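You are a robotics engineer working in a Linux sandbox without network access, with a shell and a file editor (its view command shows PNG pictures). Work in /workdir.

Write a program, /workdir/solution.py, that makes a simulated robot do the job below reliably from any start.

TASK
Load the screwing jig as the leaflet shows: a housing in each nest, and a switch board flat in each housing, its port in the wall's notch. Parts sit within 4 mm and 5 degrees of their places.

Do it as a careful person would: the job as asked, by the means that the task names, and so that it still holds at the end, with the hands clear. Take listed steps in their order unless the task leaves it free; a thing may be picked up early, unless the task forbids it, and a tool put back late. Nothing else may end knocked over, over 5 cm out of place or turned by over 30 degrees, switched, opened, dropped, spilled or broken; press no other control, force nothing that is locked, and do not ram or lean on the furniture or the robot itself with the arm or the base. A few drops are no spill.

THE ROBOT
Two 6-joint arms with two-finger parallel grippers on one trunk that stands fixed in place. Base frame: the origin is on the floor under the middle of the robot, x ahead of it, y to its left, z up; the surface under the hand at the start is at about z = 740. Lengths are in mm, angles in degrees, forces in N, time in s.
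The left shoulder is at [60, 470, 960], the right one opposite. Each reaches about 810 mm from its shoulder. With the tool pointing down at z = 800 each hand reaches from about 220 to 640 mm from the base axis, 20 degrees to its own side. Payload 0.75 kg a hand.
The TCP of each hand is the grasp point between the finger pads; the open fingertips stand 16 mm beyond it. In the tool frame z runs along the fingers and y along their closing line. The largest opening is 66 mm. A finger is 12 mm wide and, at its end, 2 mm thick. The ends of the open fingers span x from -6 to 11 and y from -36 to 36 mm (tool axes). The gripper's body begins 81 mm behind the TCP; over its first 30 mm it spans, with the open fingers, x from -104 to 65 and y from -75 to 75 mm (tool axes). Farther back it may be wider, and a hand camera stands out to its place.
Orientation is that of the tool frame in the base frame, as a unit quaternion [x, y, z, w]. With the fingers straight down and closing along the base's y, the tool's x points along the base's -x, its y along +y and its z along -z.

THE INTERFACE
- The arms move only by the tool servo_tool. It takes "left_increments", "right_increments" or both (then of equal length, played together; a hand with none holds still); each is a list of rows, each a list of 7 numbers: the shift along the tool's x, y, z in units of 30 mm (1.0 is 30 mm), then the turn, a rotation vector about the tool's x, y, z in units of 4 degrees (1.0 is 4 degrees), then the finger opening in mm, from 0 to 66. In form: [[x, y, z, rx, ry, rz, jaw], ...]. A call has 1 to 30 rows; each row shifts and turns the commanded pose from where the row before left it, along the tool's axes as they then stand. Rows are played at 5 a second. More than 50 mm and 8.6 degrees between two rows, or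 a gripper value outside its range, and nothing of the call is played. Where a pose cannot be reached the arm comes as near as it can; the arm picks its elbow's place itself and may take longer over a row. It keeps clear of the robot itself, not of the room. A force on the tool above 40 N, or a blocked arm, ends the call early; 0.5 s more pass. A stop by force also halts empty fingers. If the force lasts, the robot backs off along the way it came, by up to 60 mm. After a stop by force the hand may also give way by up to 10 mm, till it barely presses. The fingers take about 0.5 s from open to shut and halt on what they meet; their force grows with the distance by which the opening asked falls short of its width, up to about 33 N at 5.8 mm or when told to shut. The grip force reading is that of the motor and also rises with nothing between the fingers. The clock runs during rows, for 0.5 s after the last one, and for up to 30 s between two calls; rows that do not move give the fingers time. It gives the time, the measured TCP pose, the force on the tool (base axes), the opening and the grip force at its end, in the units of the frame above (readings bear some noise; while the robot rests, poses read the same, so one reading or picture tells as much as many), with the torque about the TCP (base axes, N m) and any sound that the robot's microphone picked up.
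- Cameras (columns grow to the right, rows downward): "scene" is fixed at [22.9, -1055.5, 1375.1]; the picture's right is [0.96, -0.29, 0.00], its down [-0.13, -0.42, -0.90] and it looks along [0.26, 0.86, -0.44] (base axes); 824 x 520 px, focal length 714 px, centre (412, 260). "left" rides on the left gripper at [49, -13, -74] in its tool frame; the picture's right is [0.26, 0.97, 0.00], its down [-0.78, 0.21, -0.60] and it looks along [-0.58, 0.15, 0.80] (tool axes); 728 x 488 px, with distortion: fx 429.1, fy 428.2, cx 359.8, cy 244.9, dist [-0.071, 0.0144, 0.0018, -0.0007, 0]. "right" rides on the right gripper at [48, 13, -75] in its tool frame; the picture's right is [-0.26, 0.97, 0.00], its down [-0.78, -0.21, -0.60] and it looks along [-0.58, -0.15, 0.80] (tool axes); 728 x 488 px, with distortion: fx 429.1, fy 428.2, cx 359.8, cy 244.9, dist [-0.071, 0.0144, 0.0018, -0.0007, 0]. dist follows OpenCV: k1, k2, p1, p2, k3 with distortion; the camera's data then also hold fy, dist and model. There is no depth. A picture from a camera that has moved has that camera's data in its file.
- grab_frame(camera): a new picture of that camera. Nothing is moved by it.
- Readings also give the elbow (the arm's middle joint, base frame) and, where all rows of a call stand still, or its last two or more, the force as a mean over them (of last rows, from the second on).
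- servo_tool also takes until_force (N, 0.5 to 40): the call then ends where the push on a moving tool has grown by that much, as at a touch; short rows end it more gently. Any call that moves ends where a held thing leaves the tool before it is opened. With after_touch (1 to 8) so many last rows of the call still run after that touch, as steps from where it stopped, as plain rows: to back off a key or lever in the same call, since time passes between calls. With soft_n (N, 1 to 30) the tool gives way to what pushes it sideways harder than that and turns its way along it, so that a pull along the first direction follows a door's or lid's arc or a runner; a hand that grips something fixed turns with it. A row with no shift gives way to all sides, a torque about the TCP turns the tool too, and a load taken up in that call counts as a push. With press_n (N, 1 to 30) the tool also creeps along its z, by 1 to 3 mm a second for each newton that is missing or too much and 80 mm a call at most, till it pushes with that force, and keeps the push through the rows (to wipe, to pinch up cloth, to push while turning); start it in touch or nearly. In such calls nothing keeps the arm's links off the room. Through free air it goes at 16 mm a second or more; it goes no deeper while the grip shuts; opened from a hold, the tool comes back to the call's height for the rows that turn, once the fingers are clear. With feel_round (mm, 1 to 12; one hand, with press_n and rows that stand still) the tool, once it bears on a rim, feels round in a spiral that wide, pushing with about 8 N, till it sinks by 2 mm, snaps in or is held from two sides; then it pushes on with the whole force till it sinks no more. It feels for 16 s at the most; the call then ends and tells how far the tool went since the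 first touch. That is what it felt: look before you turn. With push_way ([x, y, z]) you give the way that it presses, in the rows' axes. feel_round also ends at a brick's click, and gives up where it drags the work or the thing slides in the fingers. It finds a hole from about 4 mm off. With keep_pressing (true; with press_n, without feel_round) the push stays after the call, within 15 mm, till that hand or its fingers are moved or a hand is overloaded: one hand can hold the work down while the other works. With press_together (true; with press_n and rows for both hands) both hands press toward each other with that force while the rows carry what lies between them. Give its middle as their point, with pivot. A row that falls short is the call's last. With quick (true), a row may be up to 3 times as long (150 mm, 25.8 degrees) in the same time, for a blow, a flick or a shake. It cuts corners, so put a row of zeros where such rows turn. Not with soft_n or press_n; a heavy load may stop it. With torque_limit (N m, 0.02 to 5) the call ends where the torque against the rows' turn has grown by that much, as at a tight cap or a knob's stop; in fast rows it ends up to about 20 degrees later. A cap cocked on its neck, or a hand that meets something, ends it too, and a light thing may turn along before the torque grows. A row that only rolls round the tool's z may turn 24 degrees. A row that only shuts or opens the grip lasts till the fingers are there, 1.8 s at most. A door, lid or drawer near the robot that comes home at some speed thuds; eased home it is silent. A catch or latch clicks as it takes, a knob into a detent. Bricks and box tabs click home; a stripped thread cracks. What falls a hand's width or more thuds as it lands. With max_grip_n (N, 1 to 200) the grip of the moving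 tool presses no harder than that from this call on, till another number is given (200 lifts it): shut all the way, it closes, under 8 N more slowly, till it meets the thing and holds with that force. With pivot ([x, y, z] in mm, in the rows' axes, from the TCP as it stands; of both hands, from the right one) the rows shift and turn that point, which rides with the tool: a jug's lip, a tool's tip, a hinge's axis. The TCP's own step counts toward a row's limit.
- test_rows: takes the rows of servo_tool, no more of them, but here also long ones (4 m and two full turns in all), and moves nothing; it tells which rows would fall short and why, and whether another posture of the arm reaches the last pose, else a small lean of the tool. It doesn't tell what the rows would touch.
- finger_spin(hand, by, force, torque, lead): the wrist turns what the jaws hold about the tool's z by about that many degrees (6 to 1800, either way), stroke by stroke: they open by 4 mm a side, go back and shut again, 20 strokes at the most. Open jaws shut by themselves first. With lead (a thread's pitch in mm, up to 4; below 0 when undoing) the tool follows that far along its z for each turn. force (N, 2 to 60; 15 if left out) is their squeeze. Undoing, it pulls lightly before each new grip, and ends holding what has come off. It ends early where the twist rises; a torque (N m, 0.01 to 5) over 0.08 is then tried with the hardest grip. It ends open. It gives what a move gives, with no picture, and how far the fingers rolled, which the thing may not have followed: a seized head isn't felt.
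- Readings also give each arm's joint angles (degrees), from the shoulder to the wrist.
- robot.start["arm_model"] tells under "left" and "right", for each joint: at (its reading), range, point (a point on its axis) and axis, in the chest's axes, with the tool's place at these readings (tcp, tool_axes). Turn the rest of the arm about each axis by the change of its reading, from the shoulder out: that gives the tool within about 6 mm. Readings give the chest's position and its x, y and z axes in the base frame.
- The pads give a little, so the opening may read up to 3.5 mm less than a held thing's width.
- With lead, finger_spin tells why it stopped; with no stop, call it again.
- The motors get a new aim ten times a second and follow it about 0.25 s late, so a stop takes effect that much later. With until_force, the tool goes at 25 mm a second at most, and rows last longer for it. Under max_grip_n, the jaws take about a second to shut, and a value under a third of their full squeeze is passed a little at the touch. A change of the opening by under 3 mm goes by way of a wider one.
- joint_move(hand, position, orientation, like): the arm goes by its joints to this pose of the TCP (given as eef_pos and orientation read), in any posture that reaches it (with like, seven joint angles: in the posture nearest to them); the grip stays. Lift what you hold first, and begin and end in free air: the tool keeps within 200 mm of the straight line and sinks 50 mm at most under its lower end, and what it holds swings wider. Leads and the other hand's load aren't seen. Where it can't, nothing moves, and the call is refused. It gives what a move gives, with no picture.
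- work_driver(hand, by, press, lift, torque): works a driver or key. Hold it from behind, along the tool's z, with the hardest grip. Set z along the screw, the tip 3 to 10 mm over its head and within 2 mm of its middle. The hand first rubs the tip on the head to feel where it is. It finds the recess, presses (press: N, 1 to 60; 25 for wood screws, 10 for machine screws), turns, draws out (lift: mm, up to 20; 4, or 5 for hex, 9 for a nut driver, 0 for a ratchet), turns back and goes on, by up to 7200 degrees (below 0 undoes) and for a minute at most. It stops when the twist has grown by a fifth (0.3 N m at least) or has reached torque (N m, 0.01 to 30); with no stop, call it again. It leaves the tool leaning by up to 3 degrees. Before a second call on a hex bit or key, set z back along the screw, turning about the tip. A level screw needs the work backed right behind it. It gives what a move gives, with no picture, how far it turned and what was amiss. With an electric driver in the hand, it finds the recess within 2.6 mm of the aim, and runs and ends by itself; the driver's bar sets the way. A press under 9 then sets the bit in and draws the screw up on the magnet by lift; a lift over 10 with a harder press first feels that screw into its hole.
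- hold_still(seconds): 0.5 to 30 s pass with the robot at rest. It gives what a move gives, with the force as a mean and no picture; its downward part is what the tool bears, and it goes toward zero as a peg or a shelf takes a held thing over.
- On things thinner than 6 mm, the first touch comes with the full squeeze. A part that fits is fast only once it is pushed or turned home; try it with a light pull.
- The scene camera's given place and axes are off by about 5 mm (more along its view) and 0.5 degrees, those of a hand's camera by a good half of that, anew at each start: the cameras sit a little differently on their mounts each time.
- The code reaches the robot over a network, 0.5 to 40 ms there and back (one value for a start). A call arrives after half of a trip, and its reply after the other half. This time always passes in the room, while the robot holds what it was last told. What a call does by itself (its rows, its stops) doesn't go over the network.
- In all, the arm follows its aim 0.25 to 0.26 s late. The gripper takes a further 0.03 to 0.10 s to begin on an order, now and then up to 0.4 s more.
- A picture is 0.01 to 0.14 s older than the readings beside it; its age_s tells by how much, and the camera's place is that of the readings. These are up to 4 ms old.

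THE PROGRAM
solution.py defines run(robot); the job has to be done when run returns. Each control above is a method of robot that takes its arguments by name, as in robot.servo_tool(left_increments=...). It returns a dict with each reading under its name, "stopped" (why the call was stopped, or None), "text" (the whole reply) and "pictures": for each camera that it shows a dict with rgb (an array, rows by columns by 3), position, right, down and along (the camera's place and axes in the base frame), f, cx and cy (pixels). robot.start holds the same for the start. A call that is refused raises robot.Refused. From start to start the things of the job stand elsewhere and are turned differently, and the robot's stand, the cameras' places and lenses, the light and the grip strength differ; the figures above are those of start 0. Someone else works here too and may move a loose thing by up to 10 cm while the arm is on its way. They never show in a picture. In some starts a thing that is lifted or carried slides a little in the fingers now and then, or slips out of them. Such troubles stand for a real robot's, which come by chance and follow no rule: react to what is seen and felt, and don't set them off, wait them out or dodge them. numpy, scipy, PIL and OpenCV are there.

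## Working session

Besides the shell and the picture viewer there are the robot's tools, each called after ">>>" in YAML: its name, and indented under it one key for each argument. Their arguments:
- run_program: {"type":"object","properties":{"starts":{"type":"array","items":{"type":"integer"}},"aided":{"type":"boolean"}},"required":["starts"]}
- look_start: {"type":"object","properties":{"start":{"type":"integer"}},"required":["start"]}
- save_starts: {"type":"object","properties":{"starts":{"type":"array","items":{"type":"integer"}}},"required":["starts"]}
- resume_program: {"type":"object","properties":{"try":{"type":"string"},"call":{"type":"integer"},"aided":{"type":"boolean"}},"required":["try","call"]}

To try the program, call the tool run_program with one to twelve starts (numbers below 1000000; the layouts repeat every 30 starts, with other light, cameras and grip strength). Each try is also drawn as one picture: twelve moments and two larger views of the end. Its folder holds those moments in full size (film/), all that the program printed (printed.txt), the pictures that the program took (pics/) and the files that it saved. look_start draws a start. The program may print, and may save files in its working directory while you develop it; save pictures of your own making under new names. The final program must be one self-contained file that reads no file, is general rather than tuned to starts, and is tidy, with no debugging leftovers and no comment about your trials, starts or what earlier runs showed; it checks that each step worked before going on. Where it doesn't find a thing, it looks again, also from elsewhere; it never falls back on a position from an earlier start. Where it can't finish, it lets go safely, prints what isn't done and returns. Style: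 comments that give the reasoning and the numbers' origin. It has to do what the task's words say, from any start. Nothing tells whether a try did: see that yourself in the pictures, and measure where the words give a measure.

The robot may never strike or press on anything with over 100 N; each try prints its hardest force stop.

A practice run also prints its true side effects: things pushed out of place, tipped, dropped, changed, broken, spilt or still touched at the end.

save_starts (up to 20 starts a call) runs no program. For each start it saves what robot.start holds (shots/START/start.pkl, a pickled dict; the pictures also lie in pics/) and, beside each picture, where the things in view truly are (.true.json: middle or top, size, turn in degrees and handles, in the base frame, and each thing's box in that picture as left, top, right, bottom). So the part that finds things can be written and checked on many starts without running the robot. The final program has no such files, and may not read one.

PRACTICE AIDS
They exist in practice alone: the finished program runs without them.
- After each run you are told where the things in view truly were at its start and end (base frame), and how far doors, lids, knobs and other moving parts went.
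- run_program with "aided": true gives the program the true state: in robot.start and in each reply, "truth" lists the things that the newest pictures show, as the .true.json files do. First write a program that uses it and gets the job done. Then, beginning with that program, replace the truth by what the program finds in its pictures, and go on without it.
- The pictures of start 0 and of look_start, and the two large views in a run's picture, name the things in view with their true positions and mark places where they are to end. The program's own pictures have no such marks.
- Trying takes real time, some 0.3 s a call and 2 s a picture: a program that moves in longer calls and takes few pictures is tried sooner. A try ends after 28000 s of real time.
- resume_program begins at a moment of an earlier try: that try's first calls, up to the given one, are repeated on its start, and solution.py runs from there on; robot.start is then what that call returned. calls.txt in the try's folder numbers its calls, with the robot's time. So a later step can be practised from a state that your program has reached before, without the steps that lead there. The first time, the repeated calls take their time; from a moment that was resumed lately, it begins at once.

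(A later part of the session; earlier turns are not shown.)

```bash
cd /workdir; ls; ls dev src dev/src_024; cmp solution.py dev/final_024.py && echo same; wc -l src/*.py; diff -r dev/src_024 src
```

```text
dev
pics
runs
shots
solution.py
src
start0
v2
v3
dev:
an3.py
an5.py
an6.py
an7.py
an8.py
an9.py
b_cams.pkl
b_fit.pkl
ba.py
ba_b.py
ba_h.py
ba_j.py
build.sh
core0.py
crop.py
debug.py
drop.py
drop2.py
e1.py
e2.py
e3.py
e4.py
e5.py
explib.py
final_024.py
fit.py
fit1.py
fit2.py
fitf.py
geo.py
grips.py
h2_fit.pkl
h_cams.pkl
h_fit.pkl
j_cams.pkl
j_fit.pkl
lay.py
lib.py
mc.py
models0.py
mont.py
rect.py
res.py
roll.py
show.py
slides.py
src_024
sum.sh
t1.py
t10.py
t11.py
t12.py
t2.py
t3.py
t4.py
t5.py
t6.py
t7.py
t8.py
t9.py
tr.py
x1.py
x2.py
x3.py

dev/src_024:
a_vision.py
b_arm.py
c_job.py

src:
a_vision.py
b_arm.py
c_job.py
same
  430 src/a_vision.py
  236 src/b_arm.py
  696 src/c_job.py
 1362 total
diff -r dev/src_024/c_job.py src/c_job.py
73a74
>     As a last resort the hand also rolls about the handle, and goes lower by as much as that lifts one fingertip.
75c76,80
<     choices = list(itertools.product((-65, -56, -78), (0, 180), (0, 10, 20, 30, -10, -20)))
---
>     choices = [*itertools.product((-65, -56, -78), (0, 180), (0, 10, 20, 30, -10, -20), (0,)),
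>                *itertools.product((-65,), (0, 180), (0, 20, 30, 40), (10, -10, 18, -18))]
>     grips = [pose(x, 0, 26 - 21 * abs(np.tan(np.radians(roll))), roll=roll) @ hand_pose(0, 0, 0, yaw, lean)
>              for x, yaw, lean, roll in choices]
>     costs = [abs(x + 65) / 4 + yaw / 60 + abs(lean) / 10 + abs(roll) for x, yaw, lean, roll in choices]
79,81c84
<                 hovers=(80, 25), aside=(0, 0),
<                 grips=np.array([hand_pose(x, 0, 26, yaw, lean) for x, yaw, lean in choices]),
<                 costs=np.array([abs(x + 65) / 4 + yaw / 60 + abs(lean) / 10 for x, yaw, lean in choices]))
---
>                 hovers=(80, 25), aside=(0, 0), grips=np.array(grips), costs=np.array(costs))
413,416c416,420
<         tools = T[..., None, :, :] @ kind.grips
<         clear = relief.headroom(tools, hand_points(kind.opening, spare=0 if kind is HOUSINGS else 20)) > 1
<         strain = np.maximum(arm.strain(tools), arm.strain(raised(tools, 30)))
<         return np.where(clear, self.costs[kind] + strain, np.inf)
---
>         points = hand_points(kind.opening, spare=0 if kind is HOUSINGS else 20)
>         strains = [np.where(relief.headroom(tool, points) > 1,
>                             np.maximum(arm.strain(tool), arm.strain(raised(tool, 30))), np.inf)
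>                    for tool in (T @ grip for grip in kind.grips)]
>         return self.costs[kind] + np.stack(strains, -1)
426c430,431
<         at_place = np.where(facing & roomy, self.right.strain(raised(tools, 15)), np.inf)
---
>         square = np.abs(kind.grips[:, 2, 1]) < 0.01  # the closing line is level
>         at_place = np.where(facing & square & roomy, self.right.strain(raised(tools, 15)), np.inf)
```

```bash
cd /workdir; cat dev/build.sh
```

```text
#!/bin/sh
# build.sh final | dev [experiment file]
cd /workdir
if [ "$1" = final ]; then cat src/*.py > solution.py; else cat src/*.py dev/debug.py $2 > solution.py; fi
python3 -c "exec(open('solution.py').read())"
```

```bash
cd /workdir; cat -n src/c_job.py | sed -n 1,360p
```

```text
     1	
     2	
     3	# --------------------------------------------------------------------------------------------------- obstacles
     4	
     5	STAND = Model(spacing=100.0, grain=10.0)  # the bench that the arms are mounted on, as it shows in the pictures
     6	STAND.bulk(box(0, 195, -780, 780, 0, 92))
     7	
     8	
     9	class Thing:
    10	    def __init__(self, model, T):
    11	        self.model, self.pose = model, T
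    12	
    13	
    14	class Relief:
    15	    """The height of the bench and of the things on it, in cells of 4 mm, with each thing widened by a margin."""
    16	
    17	    CELL, CORNER = 4.0, np.array([0.0, -800.0])
    18	
    19	    def __init__(self, things, margin):
    20	        heights = np.full((250, 400), TABLE, np.float32)
    21	        for thing in [Thing(STAND, pose(z=TABLE)), *things]:
    22	            for corners, planes in thing.model.bulks:
    23	                corners, planes = apply(thing.pose, corners), planes @ inv(thing.pose)
    24	                mask = np.zeros(heights.shape, np.uint8)
    25	                cv2.fillConvexPoly(mask, cv2.convexHull(self.cells(corners)[:, ::-1].astype(np.int32)), 1)
    26	                cells = np.nonzero(mask)
    27	                roof = planes[planes[:, 2] > 0.3]
    28	                top = (-(np.transpose(cells) * self.CELL + self.CORNER) @ roof[:, :2].T - roof[:, 3]) / roof[:, 2]
    29	                heights[cells] = np.maximum(heights[cells], top.min(1, initial=corners[:, 2].max()))
    30	        size = 2 * round(margin / self.CELL) + 1
    31	        self.heights = cv2.dilate(heights, cv2.getStructuringElement(cv2.MORPH_ELLIPSE, (size, size)))
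    32	
    33	    def cells(self, points):
    34	        return np.clip(np.round((points[..., :2] - self.CORNER) / self.CELL), 0, (249, 399)).astype(int)
    35	
    36	    def headroom(self, T, points):
    37	        """How far the points stay above everything, for a pose or for each of a stack of poses."""
    38	        points = apply(T, points)
    39	        cells = self.cells(points)
    40	        return (points[..., 2] - self.heights[cells[..., 0], cells[..., 1]]).min(-1)
    41	
    42	
    43	def hand_points(opening, spare=0):
    44	    """Points under the gripper: the fingers but for so much of their ends, the body as described, the camera."""
    45	    fingers = [finger_section(z, opening, side) for z in (16, 6, -4, -20, -40, -60) for side in (-1, 1)
    46	               if z <= 16 - spare]
    47	    body = [(x, y, -81) for x in np.linspace(-104, 65, 9) for y in np.linspace(-75, 75, 8)]
    48	    return np.vstack([*fingers, body, box(35, 70, -30, 30, -62, -62)])
    49	
    50	
    51	# ------------------------------------------------------------------------------------------------------- parts
    52	
    53	@dataclass(eq=False)
    54	class Kind:
    55	    """What differs between the handling of housings and of boards."""
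    56	    name: str
    57	    model: Model
    58	    seat: np.ndarray       # its place, from a nest
    59	    underside: np.ndarray  # points that have to stay clear when it is carried
    60	    heights: tuple         # above the bench, at which it is searched for
    61	    spacing: float         # the least distance between two of them
    62	    width: float           # where it is gripped
    63	    opening: float         # of the fingers that come down on it
    64	    hovers: tuple          # the heights from which the hand looks on its way down
    65	    aside: tuple           # the shift along the tool's x and y that keeps it in view from the upper height
    66	    grips: np.ndarray      # the tool's poses on the part
    67	    costs: np.ndarray      # how much each of them is to be avoided
    68	
    69	
    70	def housing_kind():
    71	    """Gripped across the handle, behind the notch, with the fingertips as low as the handle's underside.
    72	
    73	    A lean about the closing line adds reach. The camera looks toward the drum or, turned about, away from it.
    74	    As a last resort the hand also rolls about the handle, and goes lower by as much as that lifts one fingertip.
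    75	    """
    76	    choices = [*itertools.product((-65, -56, -78), (0, 180), (0, 10, 20, 30, -10, -20), (0,)),
    77	               *itertools.product((-65,), (0, 180), (0, 20, 30, 40), (10, -10, 18, -18))]
    78	    grips = [pose(x, 0, 26 - 21 * abs(np.tan(np.radians(roll))), roll=roll) @ hand_pose(0, 0, 0, yaw, lean)
    79	             for x, yaw, lean, roll in choices]
    80	    costs = [abs(x + 65) / 4 + yaw / 60 + abs(lean) / 10 + abs(roll) for x, yaw, lean, roll in choices]
    81	    underside = np.vstack([ring(0, 0, 0, 33, 16), ring(0, 0, 0, 18, 8), ring(0, 0, 30, 39, 4),
    82	                           [(x, y, 26) for x in np.linspace(-128, -40, 9) for y in (-20, 0, 20)]])
    83	    return Kind("housing", HOUSING, pose(), underside, heights=(3,), spacing=55, width=41.3, opening=60,
    84	                hovers=(80, 25), aside=(0, 0), grips=np.array(grips), costs=np.array(costs))
    85	
    86	
    87	def board_kind():
    88	    """Gripped by the wide socket, as the bay leaves no room for fingers at the board's edges.
    89	
    90	    The camera looks on from the port's side, and so sees both the board and the bay. The fingertips' lower corners
    91	    are 1.3 mm above the board, and beside the socket if they lean. Fingers that come down a little askew turn the
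    92	    board into line as they shut.
    93	    """
    94	    choices = list(itertools.product((0, 12, -12), (0, 6, 12, 18, 26, -8, -16)))
    95	    grips = [hand_pose(-5.6, 11.5 + np.clip(lean / 6, -1, 2.3), 1.3 + 5 * abs(np.sin(np.radians(lean))), 90 + yaw, lean)
    96	             for yaw, lean in choices]
    97	    return Kind("board", BOARD, pose(-53.36, -1.0, 33.9), box(-14, 14, -19, 16, -4, -4), heights=(10, 45),
    98	                spacing=27, width=9.5, opening=16, hovers=(50, 12), aside=(18, 10), grips=np.array(grips),
    99	                costs=np.array([abs(yaw) + abs(lean) / 8 for yaw, lean in choices]))
   100	
   101	
   102	HOUSINGS, BOARDS = housing_kind(), board_kind()
   103	
   104	
   105	def wiggle():
   106	    """Level shifts, in a part's axes, that sweep it over its place: to and fro along x, half as often along y.
   107	
   108	    The wrist's friction swallows about 4 mm of the 7, so the part itself moves by about 3 mm to each side.
   109	    """
   110	    row = np.arange(1, 31)
   111	    swell = 7 * np.minimum(1, np.minimum(row / 7.5, (30 - row) / 10))
   112	    return np.c_[swell * np.sin(2 * np.pi * row / 7), 0.6 * swell * np.sin(2 * np.pi * row / 15), 0 * row]
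   113	
   114	
   115	# --------------------------------------------------------------------------------------------------------- job
   116	
   117	PATIENCE = 1600  # seconds; the job takes about a quarter of that when nothing goes wrong
   118	
   119	
   120	class Job:
   121	    def __init__(self, robot):
   122	        self.left, self.right = Arm(robot, "left"), Arm(robot, "right")
   123	        self.deadline = robot.start["time"] + PATIENCE
   124	        self.jig = self.leaflet = None
   125	        self.loose = {HOUSINGS: [], BOARDS: []}          # the parts that aren't in their places
   126	        self.placed = {HOUSINGS: set(), BOARDS: set()}   # the nests in which one was seen to sit properly
   127	        self.costs = {kind: kind.costs.copy() for kind in self.loose}  # a grip that has failed gets dearer
   128	        self.setbacks = 0                                # since a part was last set down
   129	
   130	    def place(self, kind, k):
   131	        return self.jig.pose @ NESTS[k] @ kind.seat
   132	
   133	    def housings(self):
   134	        return self.loose[HOUSINGS] + [Thing(HOUSING, self.place(HOUSINGS, k)) for k in self.placed[HOUSINGS]]
   135	
   136	    def relief(self, margin, but=None):
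   137	        things = self.jig, self.leaflet, *self.housings(), *self.loose[BOARDS]
   138	        return Relief([thing for thing in things if thing and thing is not but], margin)
   139	
   140	    def all_found(self, kind):
   141	        return len(self.loose[kind]) + len(self.placed[kind]) >= len(NESTS)
   142	
   143	    # --- looking
   144	
   145	    def candidates(self, shot, model, centre, radius, yaws, count=2, others=()):
   146	        """The well-fitting poses of a part near centre, best first. False fits agree by half at the most."""
   147	        fits = [shot.fit(model, T, others) for T in shot.scan(model, centre, radius, yaws, count)]
   148	        good = [f for f in fits if f.share > 0.6 and f.count > 90 and tilt(f.pose) < 40
   149	                and abs(f.pose[2, 3] - centre[2]) < 35]
   150	        return sorted(good, key=lambda f: -f.share)
   151	
   152	    def refind(self, shot, model, T, radius, others=()):
   153	        """The fit of a thing that should be within radius of T, or None.
   154	
   155	        The arm's height error changes by up to 15 mm with its posture, so the scan is made at three heights. From
   156	        close by its view from above is crude, so a grid of guesses is tried last.
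   157	        """
   158	        if shot.shows(apply(T, model.points)).sum() < 60:
   159	            return None
   160	        scanned = (guess for rise in (0, 12, -12)
   161	                   for guess in shot.scan(model, T[:3, 3] + (0, 0, rise), radius, heading(T) + np.arange(-8, 9, 4), 2))
   162	        around = (T @ pose(*np.multiply(cell, 1.5 * model.grain))
   163	                  for cell in sorted(itertools.product(range(-3, 4), range(-2, 3)), key=norm)[1:])
   164	        fits = itertools.chain((shot.fit(model, guess, others) for guess in itertools.chain([T], scanned)),
   165	                               (shot.track(model, guess, others=others) for guess in around))
   166	        best = Fit(T, share=0.52)
   167	        for tried, fit in enumerate(fits):
   168	            if fit.count > 90 and fit.share > best.share and apart(fit.pose, T) < 1.5 * radius:
   169	                best = fit
   170	            if best.share > (0.72 if tried < 6 else 0.62):
   171	                break
   172	        return best if best.count else None
   173	
   174	    def tiles(self, shot, height, near=(490, 0), radius=(300, 700)):
   175	        """The centres of the squares of 200 mm, within radius of near, that the picture shows something of."""
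   176	        ticks = [middle + 200 * np.arange(n) - 100 * (n - 1)
   177	                 for middle, n in zip(near, np.ceil(np.broadcast_to(radius, 2) / 100))]
   178	        for x, y in itertools.product(*ticks):
   179	            centre = np.array([x, y, TABLE + height])
   180	            if shot.shows(centre + box(-70, 70, -70, 70, 0, 0)).any() or shot.shows([centre]).any():
   181	                if norm(centre - shot.camera[:3, 3]) < 650:  # farther off, the edges merge
   182	                    yield centre
   183	
   184	    def level_by(self, arm, shot, T, height):
   185	        """Level the arm and its picture by a thing seen at T; gives the thing's pose as corrected."""
   186	        change = arm.level(T, height)
   187	        shot.camera = change @ shot.camera
   188	        return change @ T
   189	
   190	    def see_jig(self, arm, shot, anywhere=False):
   191	        """Find the jig, or find it again, and level the arm by it."""
   192	        others = [(HOUSING, housing.pose) for housing in self.housings()]
   193	        fit = self.jig and self.refind(shot, JIG, self.jig.pose, 40, others)
   194	        if fit is None and (anywhere or not self.jig):
   195	            # One nest further on, two thirds of the jig still fit; so the best fit is taken, and only a good one.
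   196	            fits = [f for centre in self.tiles(shot, PLATE)
   197	                    for f in self.candidates(shot, JIG, centre, 110, np.arange(-180, 180, 4), 2, others)]
   198	            fit = max((f for f in fits if f.share > 0.72 and f.count > 500), key=lambda f: f.share, default=None)
   199	        if fit is None or fit.spread[3:].max() > 0.5 or tilt(fit.pose) > 12:
   200	            return False
   201	        self.jig = Thing(JIG, self.level_by(arm, shot, fit.pose, TABLE + PLATE))
   202	        return True
   203	
   204	    def see_nested(self, arm, shot, k, others=()):
   205	        """From close above a housing in its nest little of the jig shows, so the housing stands in for it."""
   206	        fit = self.refind(shot, HOUSING, self.place(HOUSINGS, k), 30, others)
   207	        if fit is None or fit.spread[3:].max() > 0.7 or tilt(fit.pose) > 8:
   208	            return False
   209	        self.jig.pose = self.level_by(arm, shot, fit.pose, TABLE + PLATE) @ inv(NESTS[k])
   210	        return True
   211	
   212	    def see_leaflet(self, shot):
   213	        fits = [f for centre in self.tiles(shot, 0)
   214	                for f in self.candidates(shot, LEAFLET, centre, 110, np.arange(-60, 61, 4), 1) if tilt(f.pose) < 15]
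   215	        if fits:
   216	            self.leaflet = Thing(LEAFLET, max(fits, key=lambda f: f.share).pose)
   217	
   218	    def note_parts(self, kind, poses):
   219	        """Bring the list of loose parts up to date with the poses that a picture shows; gives those parts."""
   220	        seen, taken = [], [self.place(kind, k) for k in self.placed[kind]]
   221	        for T in poses:
   222	            if all(norm((T - other)[:3, 3]) > kind.spacing for other in taken):
   223	                unseen = [part for part in self.loose[kind] if part not in seen]
   224	                part = min(unseen, key=lambda part: apart(part.pose, T), default=None)
   225	                if part is None or apart(part.pose, T) > kind.spacing:
   226	                    part = Thing(kind.model, T)
   227	                    self.loose[kind].append(part)
   228	                part.pose = T
   229	                seen.append(part)
   230	                taken.append(T)
   231	        return seen
   232	
   233	    def look(self, arm, kind, *area, wanted=None):
   234	        """Take a picture and find the jig and the parts of a kind in it; gives it, with the loose parts it shows.
   235	
   236	        A wanted part is searched for more thoroughly, round where it was last seen.
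   237	        """
   238	        if arm.clock > self.deadline:
   239	            raise OutOfTime("there has been too much searching")
   240	        shot = arm.shoot()
   241	        levelled = self.see_jig(arm, shot)
   242	        others = [(HOUSING, housing.pose) for housing in self.housings() if kind is BOARDS and levelled]
   243	        fits = [f for height in kind.heights for centre in self.tiles(shot, height, *area)
   244	                for f in self.candidates(shot, kind.model, centre, 110, np.arange(0, 360, 6), 5, others)]
   245	        again = {part: shot.track(kind.model, part.pose, others=others) for part in self.loose[kind]}
   246	        fits += [f for f in again.values() if f.share > 0.7]
   247	        if wanted and not any(apart(f.pose, wanted.pose) < kind.spacing for f in fits):
   248	            fits += filter(None, [self.refind(shot, kind.model, wanted.pose, 25, others)])
   249	        # A drum alone fits at any turn, so enough of the handle has to show.
   250	        fits = [f for f in fits if f.count > 140 and (kind is BOARDS or f.spread[5] < 0.5)]
   251	        poses = [f.pose for f in sorted(fits, key=lambda f: -f.share * f.count ** 0.5)]
   252	        if kind is HOUSINGS and poses and not levelled and tilt(poses[0]) < 8 and not self.on_jig(poses[0]):
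   253	            change = self.level_by(arm, shot, poses[0], TABLE) @ inv(poses[0])
   254	            poses = [change @ T for T in poses]
   255	        if kind is BOARDS and not levelled:  # without the jig, a seated board can't be told from a stray one
   256	            poses = [T for T in poses if T[2, 3] < TABLE + 30 or wanted and apart(T, wanted.pose) < kind.spacing]
   257	        seen = self.note_parts(kind, poses)
   258	        for part, fit in again.items():
   259	            if part not in seen and fit.count > 280 and len(self.loose[kind]) + len(self.placed[kind]) > len(NESTS):
   260	                self.loose[kind].remove(part)  # its spot is in full view, and it has turned up elsewhere
   261	        return shot, seen
   262	
   263	    def on_jig(self, T):
   264	        return self.jig and (np.abs((inv(self.jig.pose) @ T)[:2, 3]) < (125, 170)).all()
   265	
   266	    def see_held(self, arm, shot, part, held):
   267	        """Measure anew how a part sits in the hand, as it may have slid or turned between the fingers."""
   268	        size, best = part.model.grain, Fit(arm.pose @ held)
   269	        slides = sorted(itertools.product((0, -1, 1), (0, 1, -1), (0, -1, 1, -2, 2, -3, 3)), key=norm)
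   270	        for along, down, turn in slides:
   271	            slide = pose(2 * size * along, 0, 10 + 1.5 * size * down, pitch=12 * turn / size ** 0.5) @ pose(z=-10)
   272	            fit = shot.track(part.model, arm.pose @ slide @ held, doubt=(6, 6, 6, 8, 8, 4))
   273	            if fit.count > 90 and fit.share > best.share:
   274	                best = fit
   275	            if best.share > 0.78:
   276	                break
   277	        part.pose = best.pose
   278	        if best.share < 0.55:
   279	            raise Setback("the part can't be made out in the hand")
   280	        return inv(arm.pose) @ best.pose
   281	
   282	    def check(self, kind, k, shot):
   283	        """Note whether the part sits in its place, from a picture in which its place has just been measured.
   284	
   285	        A housing has 1.5 mm of play in its nest and a board 1 mm in its bay. One that has come to rest on a post,
   286	        a rib or the wall is at least 3 mm higher at that end.
   287	        """
   288	        self.placed[kind].discard(k)
   289	        place = self.place(kind, k)
   290	        fit = self.refind(shot, kind.model, place, 5 * kind.model.grain)
   291	        if fit is None:
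   292	            return
   293	        off = inv(place) @ fit.pose
   294	        rise = (apply(off, kind.underside) - kind.underside)[:, 2].max()
   295	        if -5 < rise < (2.5 if kind is HOUSINGS else 1.5) and norm(off[:2, 3]) < 3.5 and abs(heading(off)) < 4:
   296	            self.placed[kind].add(k)
   297	            self.loose[kind] = [p for p in self.loose[kind] if norm((p.pose - place)[:3, 3]) > kind.spacing]
   298	        else:
   299	            self.note_parts(kind, [fit.pose])
   300	
   301	    # --- searching
   302	
   303	    def survey(self, kind):
   304	        """Look the bench over from 270 mm up, above the leaflet's top, until everything is found."""
   305	        views = [(self.right, 260, -130, 10), (self.left, 260, 180, 0), (self.right, 370, -60, 10),
   306	                 (self.left, 390, 220, 0), (self.right, 240, -10, 25), (self.left, 240, 330, 0),
   307	                 (self.right, 300, -280, 0), (self.left, 470, 300, 0), (self.right, 430, -200, 0),
   308	                 (self.left, 300, 90, -30), (self.right, 300, -200, 80), (self.left, 300, 350, -80),
   309	                 (self.right, 300, -520, 80), (self.right, 300, -250, -80)]
   310	        for arm, x, y, yaw in views:
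   311	            if kind is BOARDS and arm is self.left:
   312	                continue
   313	            self.park(self.other(arm), near=(x, y))
   314	            arm.withdraw(TABLE + 200 - arm.pose[2, 3])
   315	            arm.jaw = 66
   316	            arm.move(hand_pose(x, y, TABLE + 270, yaw))
   317	            shot, _ = self.look(arm, kind)
   318	            if not self.leaflet:
   319	                self.see_leaflet(shot)
   320	            if self.jig and self.leaflet and self.all_found(kind):
   321	                return
   322	
   323	    def seek(self, arm, kind, where):
   324	        """Look round a spot from all sides for the parts that are missing, and then over the whole bench.
   325	
   326	        A stray board is in nobody's way, so the wider search for one can wait until the others are in.
   327	        """
   328	        self.park(self.other(arm))
   329	        facing = np.degrees(np.arctan2(*(where - arm.shoulder[:2])[::-1])) / 2
   330	        for back, aside, yaw in ((70, 0, 0), (80, 0, 80), (80, 0, -80), (150, 0, 0), (0, 70, 0), (0, -70, 0),
   331	                                 (80, 0, 150), (80, 0, -150)):
   332	            x, y, z = apply(pose(*where, TABLE, facing + yaw), (-back, aside, 180))
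   333	            view = hand_pose(max(x, 230), y, z, facing + yaw)
   334	            if abs(arm.bearings(view)[1]) < 165:
   335	                self.visit(arm, view, 66)
   336	                self.look(arm, kind, where, 200)
   337	                if self.all_found(kind):
   338	                    return
   339	        if kind is HOUSINGS or not self.loose[kind]:
   340	            self.survey(kind)
   341	
   342	    # --- getting about
   343	
   344	    def other(self, arm):
   345	        return self.left if arm is self.right else self.right
   346	
   347	    def nearer(self, part):
   348	        return min(self.left, self.right, key=lambda arm: norm(part.pose[:3, 3] - arm.shoulder))
   349	
   350	    def park(self, arm, near=None):
   351	        """Take an arm to its own side, unless it is well away from where the other is needed."""
   352	        rest = hand_pose(300, arm.shoulder[1] * 0.9, TABLE + 230)
   353	        if apart(arm.pose, rest) > 50 and (near is None or norm(arm.pose[:2, 3] - near) < 330):
   354	            arm.withdraw(TABLE + 130 - arm.pose[2, 3])
   355	            self.travel(arm, rest, arm.jaw, margin=35)
   356	
   357	    def visit(self, arm, view, opening, margin=20, room=12):
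   358	        """Take the empty hand to a pose, or to as far above it as it takes to keep clear of things."""
   359	        lift = max(0, room - self.relief(margin).headroom(view, hand_points(opening)))
   360	        self.travel(arm, raised(view, lift), opening, margin, room)
```

```bash
cd /workdir; cat -n src/c_job.py | sed -n 360,700p
```

```text
   360	        self.travel(arm, raised(view, lift), opening, margin, room)
   361	
   362	    def travel(self, arm, goal, opening, margin, room=20, load=None, underside=None):
   363	        """Go to a pose over whatever is in the way, but no higher than need be: what slips shouldn't fall far.
   364	
   365	        The straight way is weighed against detours over the open middle of the bench, with the turn made on either
   366	        leg. The hand climbs to each obstacle at 45 degrees and stays up between obstacles.
   367	        """
   368	        start, points = arm.pose, hand_points(max(opening, arm.opening))
   369	        if load:
   370	            points = np.r_[points, apply(inv(start) @ load.pose, underside)]
   371	        relief = self.relief(margin, but=load)
   372	        routes = [[start, goal]]
   373	        for share, x, turned in itertools.product((0, 0.5, 1), (300, 360, 420), (start, goal)):
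   374	            via = turned.copy()
   375	            via[:3, 3] = start[:3, 3] + share * (goal - start)[:3, 3]
   376	            via[0, 3] = x
   377	            if np.isfinite(arm.strain(via)):
   378	                routes.append([start, via, goal])
   379	        options = []
   380	        for route in routes:
   381	            way = np.vstack([[start], *(arm.between(a, b, 10, 4) for a, b in zip(route, route[1:]))])
   382	            gone = np.r_[0, np.cumsum(norm(np.diff(way[:, :2, 3], axis=0), axis=1))]
   383	            need = way[:, 2, 3] + room - relief.headroom(way, points)
   384	            need[[0, -1]] = np.maximum(need[[0, -1]], way[[0, -1], 2, 3])
   385	            need = (need - np.abs(gone - gone[:, None])).max(1)
   386	            way[:, 2, 3] = np.minimum(np.maximum.accumulate(need), np.maximum.accumulate(need[::-1])[::-1])
   387	            options.append((gone[-1] + 5 * way[:, 2, 3].max(), way))
   388	        way = min(options, key=lambda option: option[0])[1]
   389	        if not load:
   390	            way = np.r_[way[:-1:2], way[-1:]]
   391	        if opening > arm.opening + 5:
   392	            arm.withdraw(way[0, 2, 3] - start[2, 3])  # the fingers open only once they are clear
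   393	        arm.jaw = opening
   394	        arm.move(*way, goal, step=15 if load else 28, turn=8.2)
   395	
   396	    def let_go(self, arm):
   397	        """Leave the hand open and clear of the bench. What it still holds is first put back where it was taken."""
   398	        if arm.jaw == 0 and arm.opening > 3:
   399	            part, part.pose, tool = arm.taken
   400	            try:
   401	                if apart(arm.pose, tool) > 15:
   402	                    top = max(arm.pose[2, 3] + 15, tool[2, 3] + 15, TABLE + 125)
   403	                    arm.move(*(raised(T, top - T[2, 3]) for T in (arm.pose, tool)), step=15)
   404	                arm.move(raised(tool, 20), step=10)
   405	                arm.move(tool, step=4)
   406	            except Setback:
   407	                pass
   408	        if arm.jaw == 0:
   409	            arm.grip(arm.opening + 8)
   410	        arm.withdraw(TABLE + 125 - arm.pose[2, 3])
   411	
   412	    # --- planning
   413	
   414	    def grip_costs(self, arm, kind, relief, T):
   415	        """The cost of each grip on a part that stands at T (or at each of a stack of poses)."""
   416	        points = hand_points(kind.opening, spare=0 if kind is HOUSINGS else 20)
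   417	        strains = [np.where(relief.headroom(tool, points) > 1,
   418	                            np.maximum(arm.strain(tool), arm.strain(raised(tool, 30))), np.inf)
   419	                   for tool in (T @ grip for grip in kind.grips)]
   420	        return self.costs[kind] + np.stack(strains, -1)
   421	
   422	    def plan(self, kind, part, k):
   423	        """Which arm takes the part with which of the grips and, unless it goes to its place, where it is set down.
   424	
   425	        Only the right arm reaches all nests. A housing that it can't bring there is first set down within its reach.
   426	        """
   427	        relief, tools = self.relief(4, but=part), self.place(kind, k) @ kind.grips
   428	        facing = np.abs(wrap(heading(tools @ inv(kind.grips[0])) - heading(self.jig.pose))) < 90
   429	        roomy = self.relief(12, but=part).headroom(tools, hand_points(kind.opening, spare=40)) > 8
   430	        square = np.abs(kind.grips[:, 2, 1]) < 0.01  # the closing line is level
   431	        at_place = np.where(facing & square & roomy, self.right.strain(raised(tools, 15)), np.inf)
   432	        direct = self.grip_costs(self.right, kind, relief, part.pose) + at_place
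   433	        if np.isfinite(direct).any():
   434	            return self.right, direct.argmin(), None
   435	        if kind is BOARDS:
   436	            return None
   437	        spots = np.array([pose(x, y, TABLE, yaw) for x in range(250, 471, 20) for y in range(-100, 221, 16)
   438	                          for yaw in range(0, 360, 20)])
   439	        wide = self.relief(16, but=part)
   440	        spots = spots[wide.headroom(spots, kind.underside) > -0.5]
   441	        onward = (self.grip_costs(self.right, kind, wide, spots) + at_place).min(1)
   442	        spots, onward = spots[np.isfinite(onward)], onward[np.isfinite(onward)]
   443	        roomy = self.relief(32, but=part).headroom(spots, kind.underside) > -0.5
   444	        onward += (np.abs(wrap(heading(spots) - heading(part.pose))) / 60 + 2 * ~roomy
   445	                   + norm(spots[:, :2, 3] - part.pose[:2, 3], axis=1) / 100)
   446	        options = []
   447	        for arm in (self.left, self.right):
   448	            cost = self.grip_costs(arm, kind, relief, part.pose) + self.grip_costs(arm, kind, wide, spots)
   449	            cost += onward[:, None]
   450	            if np.isfinite(cost).any():
   451	                spot, grip = np.unravel_index(cost.argmin(), cost.shape)
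   452	                options.append((cost.min(), (arm, grip, spots[spot])))
   453	        return min(options, key=lambda option: option[0], default=(None, None))[1]
   454	
   455	    # --- the steps with one part
   456	
   457	    def see_place(self, arm, kind, k, shot):
   458	        return self.see_jig(arm, shot) if kind is HOUSINGS else self.see_nested(arm, shot, k)
   459	
   460	    def sight_place(self, arm, kind, k, grip):
   461	        """The empty hand first goes where it will have to be: a part in the hand hides much of its place."""
   462	        for hover in (70, 20) if kind is HOUSINGS else (45,):
   463	            margin, room = (20, 12) if hover > 20 else (4, 6)
   464	            self.visit(arm, raised(self.place(kind, k) @ grip, hover), kind.opening, margin, room)
   465	            if not self.see_place(arm, kind, k, arm.shoot()) and hover > 20:
   466	                self.overview(k)
   467	                raise Setback("its place wasn't where it had been seen")
   468	        return self.place(kind, k)
   469	
   470	    def sight_spot(self, arm, part, grip, spot):
   471	        """Make sure, from right above it, that the spot for setting a housing down is free."""
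   472	        self.visit(arm, raised(spot @ grip, 110), HOUSINGS.opening)
   473	        self.look(arm, HOUSINGS, spot[:2, 3], 200)
   474	        relief = self.relief(8, but=part)
   475	        if relief.headroom(spot, HOUSINGS.underside) < -0.5 or relief.headroom(spot @ grip, hand_points(60)) < 1:
   476	            raise Setback("the spot for setting it down isn't free")
   477	        return spot
   478	
   479	    def missed(self, arm, kind, part):
   480	        """Look for a part that is no longer where it was seen."""
   481	        if part in self.loose[kind]:
   482	            self.loose[kind].remove(part)
   483	        if not self.all_found(kind):
   484	            arm.withdraw(TABLE + 125 - arm.pose[2, 3])
   485	            self.seek(arm, kind, part.pose[:2, 3])
   486	        return Setback("it is no longer where it was seen")
   487	
   488	    def pick(self, arm, kind, part, choice):
   489	        """Come down on the part in three looks and grip it; gives the part's pose in the hand."""
   490	        grip, (high, low), room = kind.grips[choice], kind.hovers, (kind.opening - kind.width) / 2
   491	        higher = 20 * (self.setbacks % 3)  # a view that didn't serve isn't repeated
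   492	        self.visit(arm, raised(part.pose @ grip @ pose(*kind.aside), high + higher), kind.opening)
   493	        if part not in self.look(arm, kind, part.pose[:2, 3], 100, wanted=part)[1]:
   494	            raise self.missed(arm, kind, part)
   495	        if np.isinf(self.grip_costs(arm, kind, self.relief(0, but=part), part.pose)[choice]):
   496	            raise Setback("it lies so that another grip is needed")
   497	        if norm(untwist(inv(arm.pose) @ raised(part.pose @ grip, high))[[0, 1, 5]]) > 12:
   498	            self.travel(arm, raised(part.pose @ grip, high / 2 + low / 2), kind.opening, margin=4, room=6)
   499	        for hover in (low, 0, 0, 0):
   500	            if arm.pose[2, 3] - (part.pose @ grip)[2, 3] > 0.7 * low > hover:
   501	                arm.settle(raised(part.pose @ grip, 0.6 * low), level=room / 2.5)  # in line while still above it
   502	            arm.settle(raised(part.pose @ grip, hover), level=room / (1.5 if hover else 2.5),
   503	                       upright=2.5 if hover else 1.2 + room / 8)
   504	            fit = self.refind(arm.shoot(), kind.model, part.pose, 4 * kind.model.grain)
   505	            if fit is None:
   506	                raise self.missed(arm, kind, part)
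   507	            part.pose = fit.pose
   508	            off = np.abs((inv(part.pose @ grip) @ arm.pose)[:3, 3])
   509	            if not hover and (off < (room * 0.7, room * 0.6, 1 + room / 3)).all():
   510	                break
   511	            if arm.borne > 11:
   512	                raise Setback("the fingers didn't get down beside it")
   513	        if kind is BOARDS:
   514	            # Fingers that shut on the socket's top 2 mm flick the board away, so their tips are set down on it.
   515	            for depth in (1.6, 2.6, 3.6):
   516	                arm.move(raised(part.pose @ grip, -depth), step=1.5)
   517	                if (inv(arm.pose) @ part.pose @ grip)[2, 3] < 0:
   518	                    break
   519	        arm.taken, held = (part, part.pose, arm.pose), inv(arm.pose) @ part.pose
   520	        arm.grip(0)
   521	        if not kind.width - 4 < arm.opening < kind.width + 2.5:  # the pads give by up to 3.5 mm
   522	            raise Setback("the fingers didn't shut on it properly")
   523	        arm.move(raised(arm.pose, 10), step=5)
   524	        return self.see_held(arm, arm.shoot(), part, held)
   525	
   526	    def carry(self, arm, kind, part, held, goal):
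   527	        """Bring a held part to a pose, and measure there how it now sits in the hand."""
   528	        part.pose = arm.pose @ held
   529	        try:
   530	            self.travel(arm, goal @ inv(held), 0, margin=16, room=11, load=part, underside=kind.underside)
   531	        finally:
   532	            part.pose = arm.pose @ held
   533	        return self.see_held(arm, arm.shoot(), part, held)
   534	
   535	    def tool_for(self, arm, part, held, goal):
   536	        """The tool's pose that puts the held part at goal, if the hand can still take it after the part slid."""
   537	        tool = goal @ inv(held)
   538	        headroom = self.relief(0, but=part).headroom(tool, hand_points(arm.opening, spare=30))
   539	        if headroom < 0 or norm(arm.wrist(arm.reading_for(tool))) > STRETCH + 8:
   540	            raise Setback("it has slid too far in the fingers")
   541	        return tool
   542	
   543	    def set_housing(self, arm, housing, held, goal):
   544	        """Lower the housing from just above the nest's posts; their chamfers take it in from 4 mm off."""
   545	        for _ in range(3):
   546	            arm.settle(self.tool_for(arm, housing, held, raised(goal, 16)))
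   547	            held = self.see_held(arm, arm.shoot(), housing, held)
   548	            if apart(housing.pose, goal) < 2 and tilt(housing.pose) < 2.5:
   549	                break
   550	        tool = self.tool_for(arm, housing, held, raised(goal, -2))
   551	        arm.move(tool, step=4)
   552	        if arm.pose[2, 3] - tool[2, 3] > 4 and self.on_jig(goal):
   553	            arm.sway(wiggle() @ goal[:3, :3].T)
   554	        housing.pose = arm.pose @ held
   555	        arm.grip(HOUSINGS.opening)
   556	        arm.withdraw(70)
   557	
   558	    def set_board(self, arm, board, held, k):
   559	        """Land the board over the bay and work it in under a light push.
   560	
   561	        The bay leaves half a millimetre to each side, which is less than the arm's smallest jerk. Once the gripped
   562	        end is down between the ribs, these guide the port into its notch, even if that end is still tipped up.
   563	        """
   564	        def measure():
   565	            nonlocal held
   566	            shot = arm.shoot()
   567	            held = self.see_held(arm, shot, board, held)
   568	            self.see_nested(arm, shot, k, [(BOARD, board.pose)])
   569	            board.pose = arm.pose @ held
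   570	            return inv(self.place(BOARDS, k)) @ board.pose
   571	
   572	        def tool(height):
   573	            return self.tool_for(arm, board, held, raised(self.place(BOARDS, k), height))
   574	
   575	        measure()
   576	        for _ in range(4):
   577	            for _ in range(3):
   578	                arm.settle(tool(7.5), level=0.9, upright=1.5)  # the port still clears the wall, which is 4 mm high
   579	                if norm(measure()[:2, 3]) < 1.3:
   580	                    break
   581	            arm.move(tool(-0.8), step=2)
   582	            arm.sway(wiggle() @ self.jig.pose[:3, :3].T)
   583	            off = measure()
   584	            if apply(off, [(-13, 14, 0), (13, 14, 0)])[:, 2].max() < 1.5 and off[1, 3] > -1.8:
   585	                break
   586	            arm.move(raised(arm.pose, 9), step=3)
   587	        else:
   588	            raise Setback("it doesn't go into the bay")
   589	        arm.grip(14)  # no wider, as the rear rib is close behind the finger
   590	        arm.withdraw(16, step=3)
   591	
   592	    def shift(self, kind, k):
   593	        """Bring one part to its place in nest k, or at least a step nearer."""
   594	        if not self.loose[kind]:
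   595	            self.seek(self.right, kind, apply(self.jig.pose, (0, 0 if kind is HOUSINGS else -200, 0))[:2])
   596	        if not self.loose[kind]:
   597	            raise DeadEnd("none is to be found")
   598	        # What lies on or over the jig goes first, as it may be in the way.
   599	        for part in sorted(self.loose[kind], key=lambda part: apart(part.pose, self.jig.pose)):
   600	            if plan := self.plan(kind, part, k):
   601	                break
   602	        else:
   603	            self.seek(self.nearer(part), kind, part.pose[:2, 3])
   604	            raise (DeadEnd if self.setbacks > 2 else Setback)("no grip reaches it")
   605	        arm, choice, spot = plan
   606	        grip = kind.grips[choice]
   607	        self.costs[kind][choice] += 1.5
   608	        self.park(self.other(arm))
   609	        goal = self.sight_place(arm, kind, k, grip) if spot is None else self.sight_spot(arm, part, grip, spot)
   610	        sighted = arm.askew, arm.sunk, self.jig.pose
   611	        held = self.pick(arm, kind, part, choice)
   612	        arm.askew, arm.sunk, self.jig.pose = sighted  # the arm's errors change from place to place
   613	        held = self.carry(arm, kind, part, held, raised(goal, 24 if kind is HOUSINGS else 20))
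   614	        if kind is HOUSINGS:
   615	            self.set_housing(arm, part, held, goal)
   616	        else:
   617	            self.set_board(arm, part, held, k)
   618	        self.costs[kind], self.setbacks = kind.costs.copy(), 0
   619	        if spot is None:
   620	            shot = arm.shoot()
   621	            if self.see_place(arm, kind, k, shot):
   622	                self.check(kind, k, shot)
   623	            else:
   624	                self.overview(k)
   625	
   626	    def overview(self, k):
   627	        """Check a nest from above: the jig, the housing in it and the board in that."""
   628	        arm = self.right
   629	        for hover, yaw in ((60, 0), (110, 0), (80, 60), (200, 0)):
   630	            views = [self.place(HOUSINGS, k) @ hand_pose(-70, 0, 26 + hover, yaw, lean) for lean in (0, 10, 20)]
   631	            self.visit(arm, min(views, key=arm.strain), 66)
   632	            shot = arm.shoot()
   633	            if self.see_jig(arm, shot, anywhere=hover > 150):
   634	                self.check(HOUSINGS, k, shot)
   635	                if k not in self.placed[HOUSINGS]:
   636	                    self.placed[BOARDS].discard(k)
   637	                elif self.see_nested(arm, shot, k):
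   638	                    self.check(BOARDS, k, shot)
   639	                return
   640	
   641	    # --- the whole
   642	
   643	    def recover(self, kind, k):
   644	        """Free the hands after a setback, and see where the part has got to."""
   645	        for arm in (self.left, self.right):
   646	            lost = arm.jaw == 0 and arm.opening < 3
   647	            self.let_go(arm)
   648	            if lost:
   649	                self.missed(arm, kind, arm.taken[0])
   650	        if any(apart(part.pose, self.place(kind, k)) < 10 for part in self.loose[kind]):
   651	            self.overview(k)
   652	
   653	    def load(self, kind, k):
   654	        for _ in range(10):
   655	            if k in self.placed[kind]:
   656	                return
   657	            try:
   658	                self.shift(kind, k)
   659	            except Setback as setback:
   660	                print(f"Nest {k + 1}, {kind.name}: {setback}.")
   661	                self.setbacks += 1
   662	                if isinstance(setback, DeadEnd):
   663	                    return
   664	                with suppress(Setback):
   665	                    self.recover(kind, k)
   666	
   667	    def work(self):
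   668	        self.survey(HOUSINGS)
   669	        if not self.jig:
   670	            raise Setback("the jig is not to be found")
   671	        nests = range(len(NESTS))
   672	        for _ in range(2):
   673	            for k in nests:
   674	                self.load(HOUSINGS, k)
   675	            for k in sorted(self.placed[HOUSINGS]):
   676	                self.load(BOARDS, k)
   677	            for k in reversed(nests):
   678	                self.overview(k)
   679	            if len(self.placed[BOARDS]) == len(NESTS):
   680	                return
   681	
   682	
   683	def run(robot):
   684	    job = Job(robot)
   685	    try:
   686	        job.work()
   687	    except (Setback, OutOfTime, robot.Refused) as trouble:
   688	        print(f"Stopping: {trouble}.")
   689	    for step, arm in itertools.product((job.let_go, job.park), (job.left, job.right)):
   690	        try:
   691	            step(arm)
   692	        except (Setback, robot.Refused) as trouble:
   693	            print(f"On withdrawing: {trouble}.")
   694	    missing = [f"{kind.name} in nest {k + 1}" for kind in (HOUSINGS, BOARDS) for k in range(len(NESTS))
   695	               if k not in job.placed[kind]]
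   696	    print("Not done (nests counted from the right): " + ", ".join(missing) if missing else "The jig is loaded.")
```

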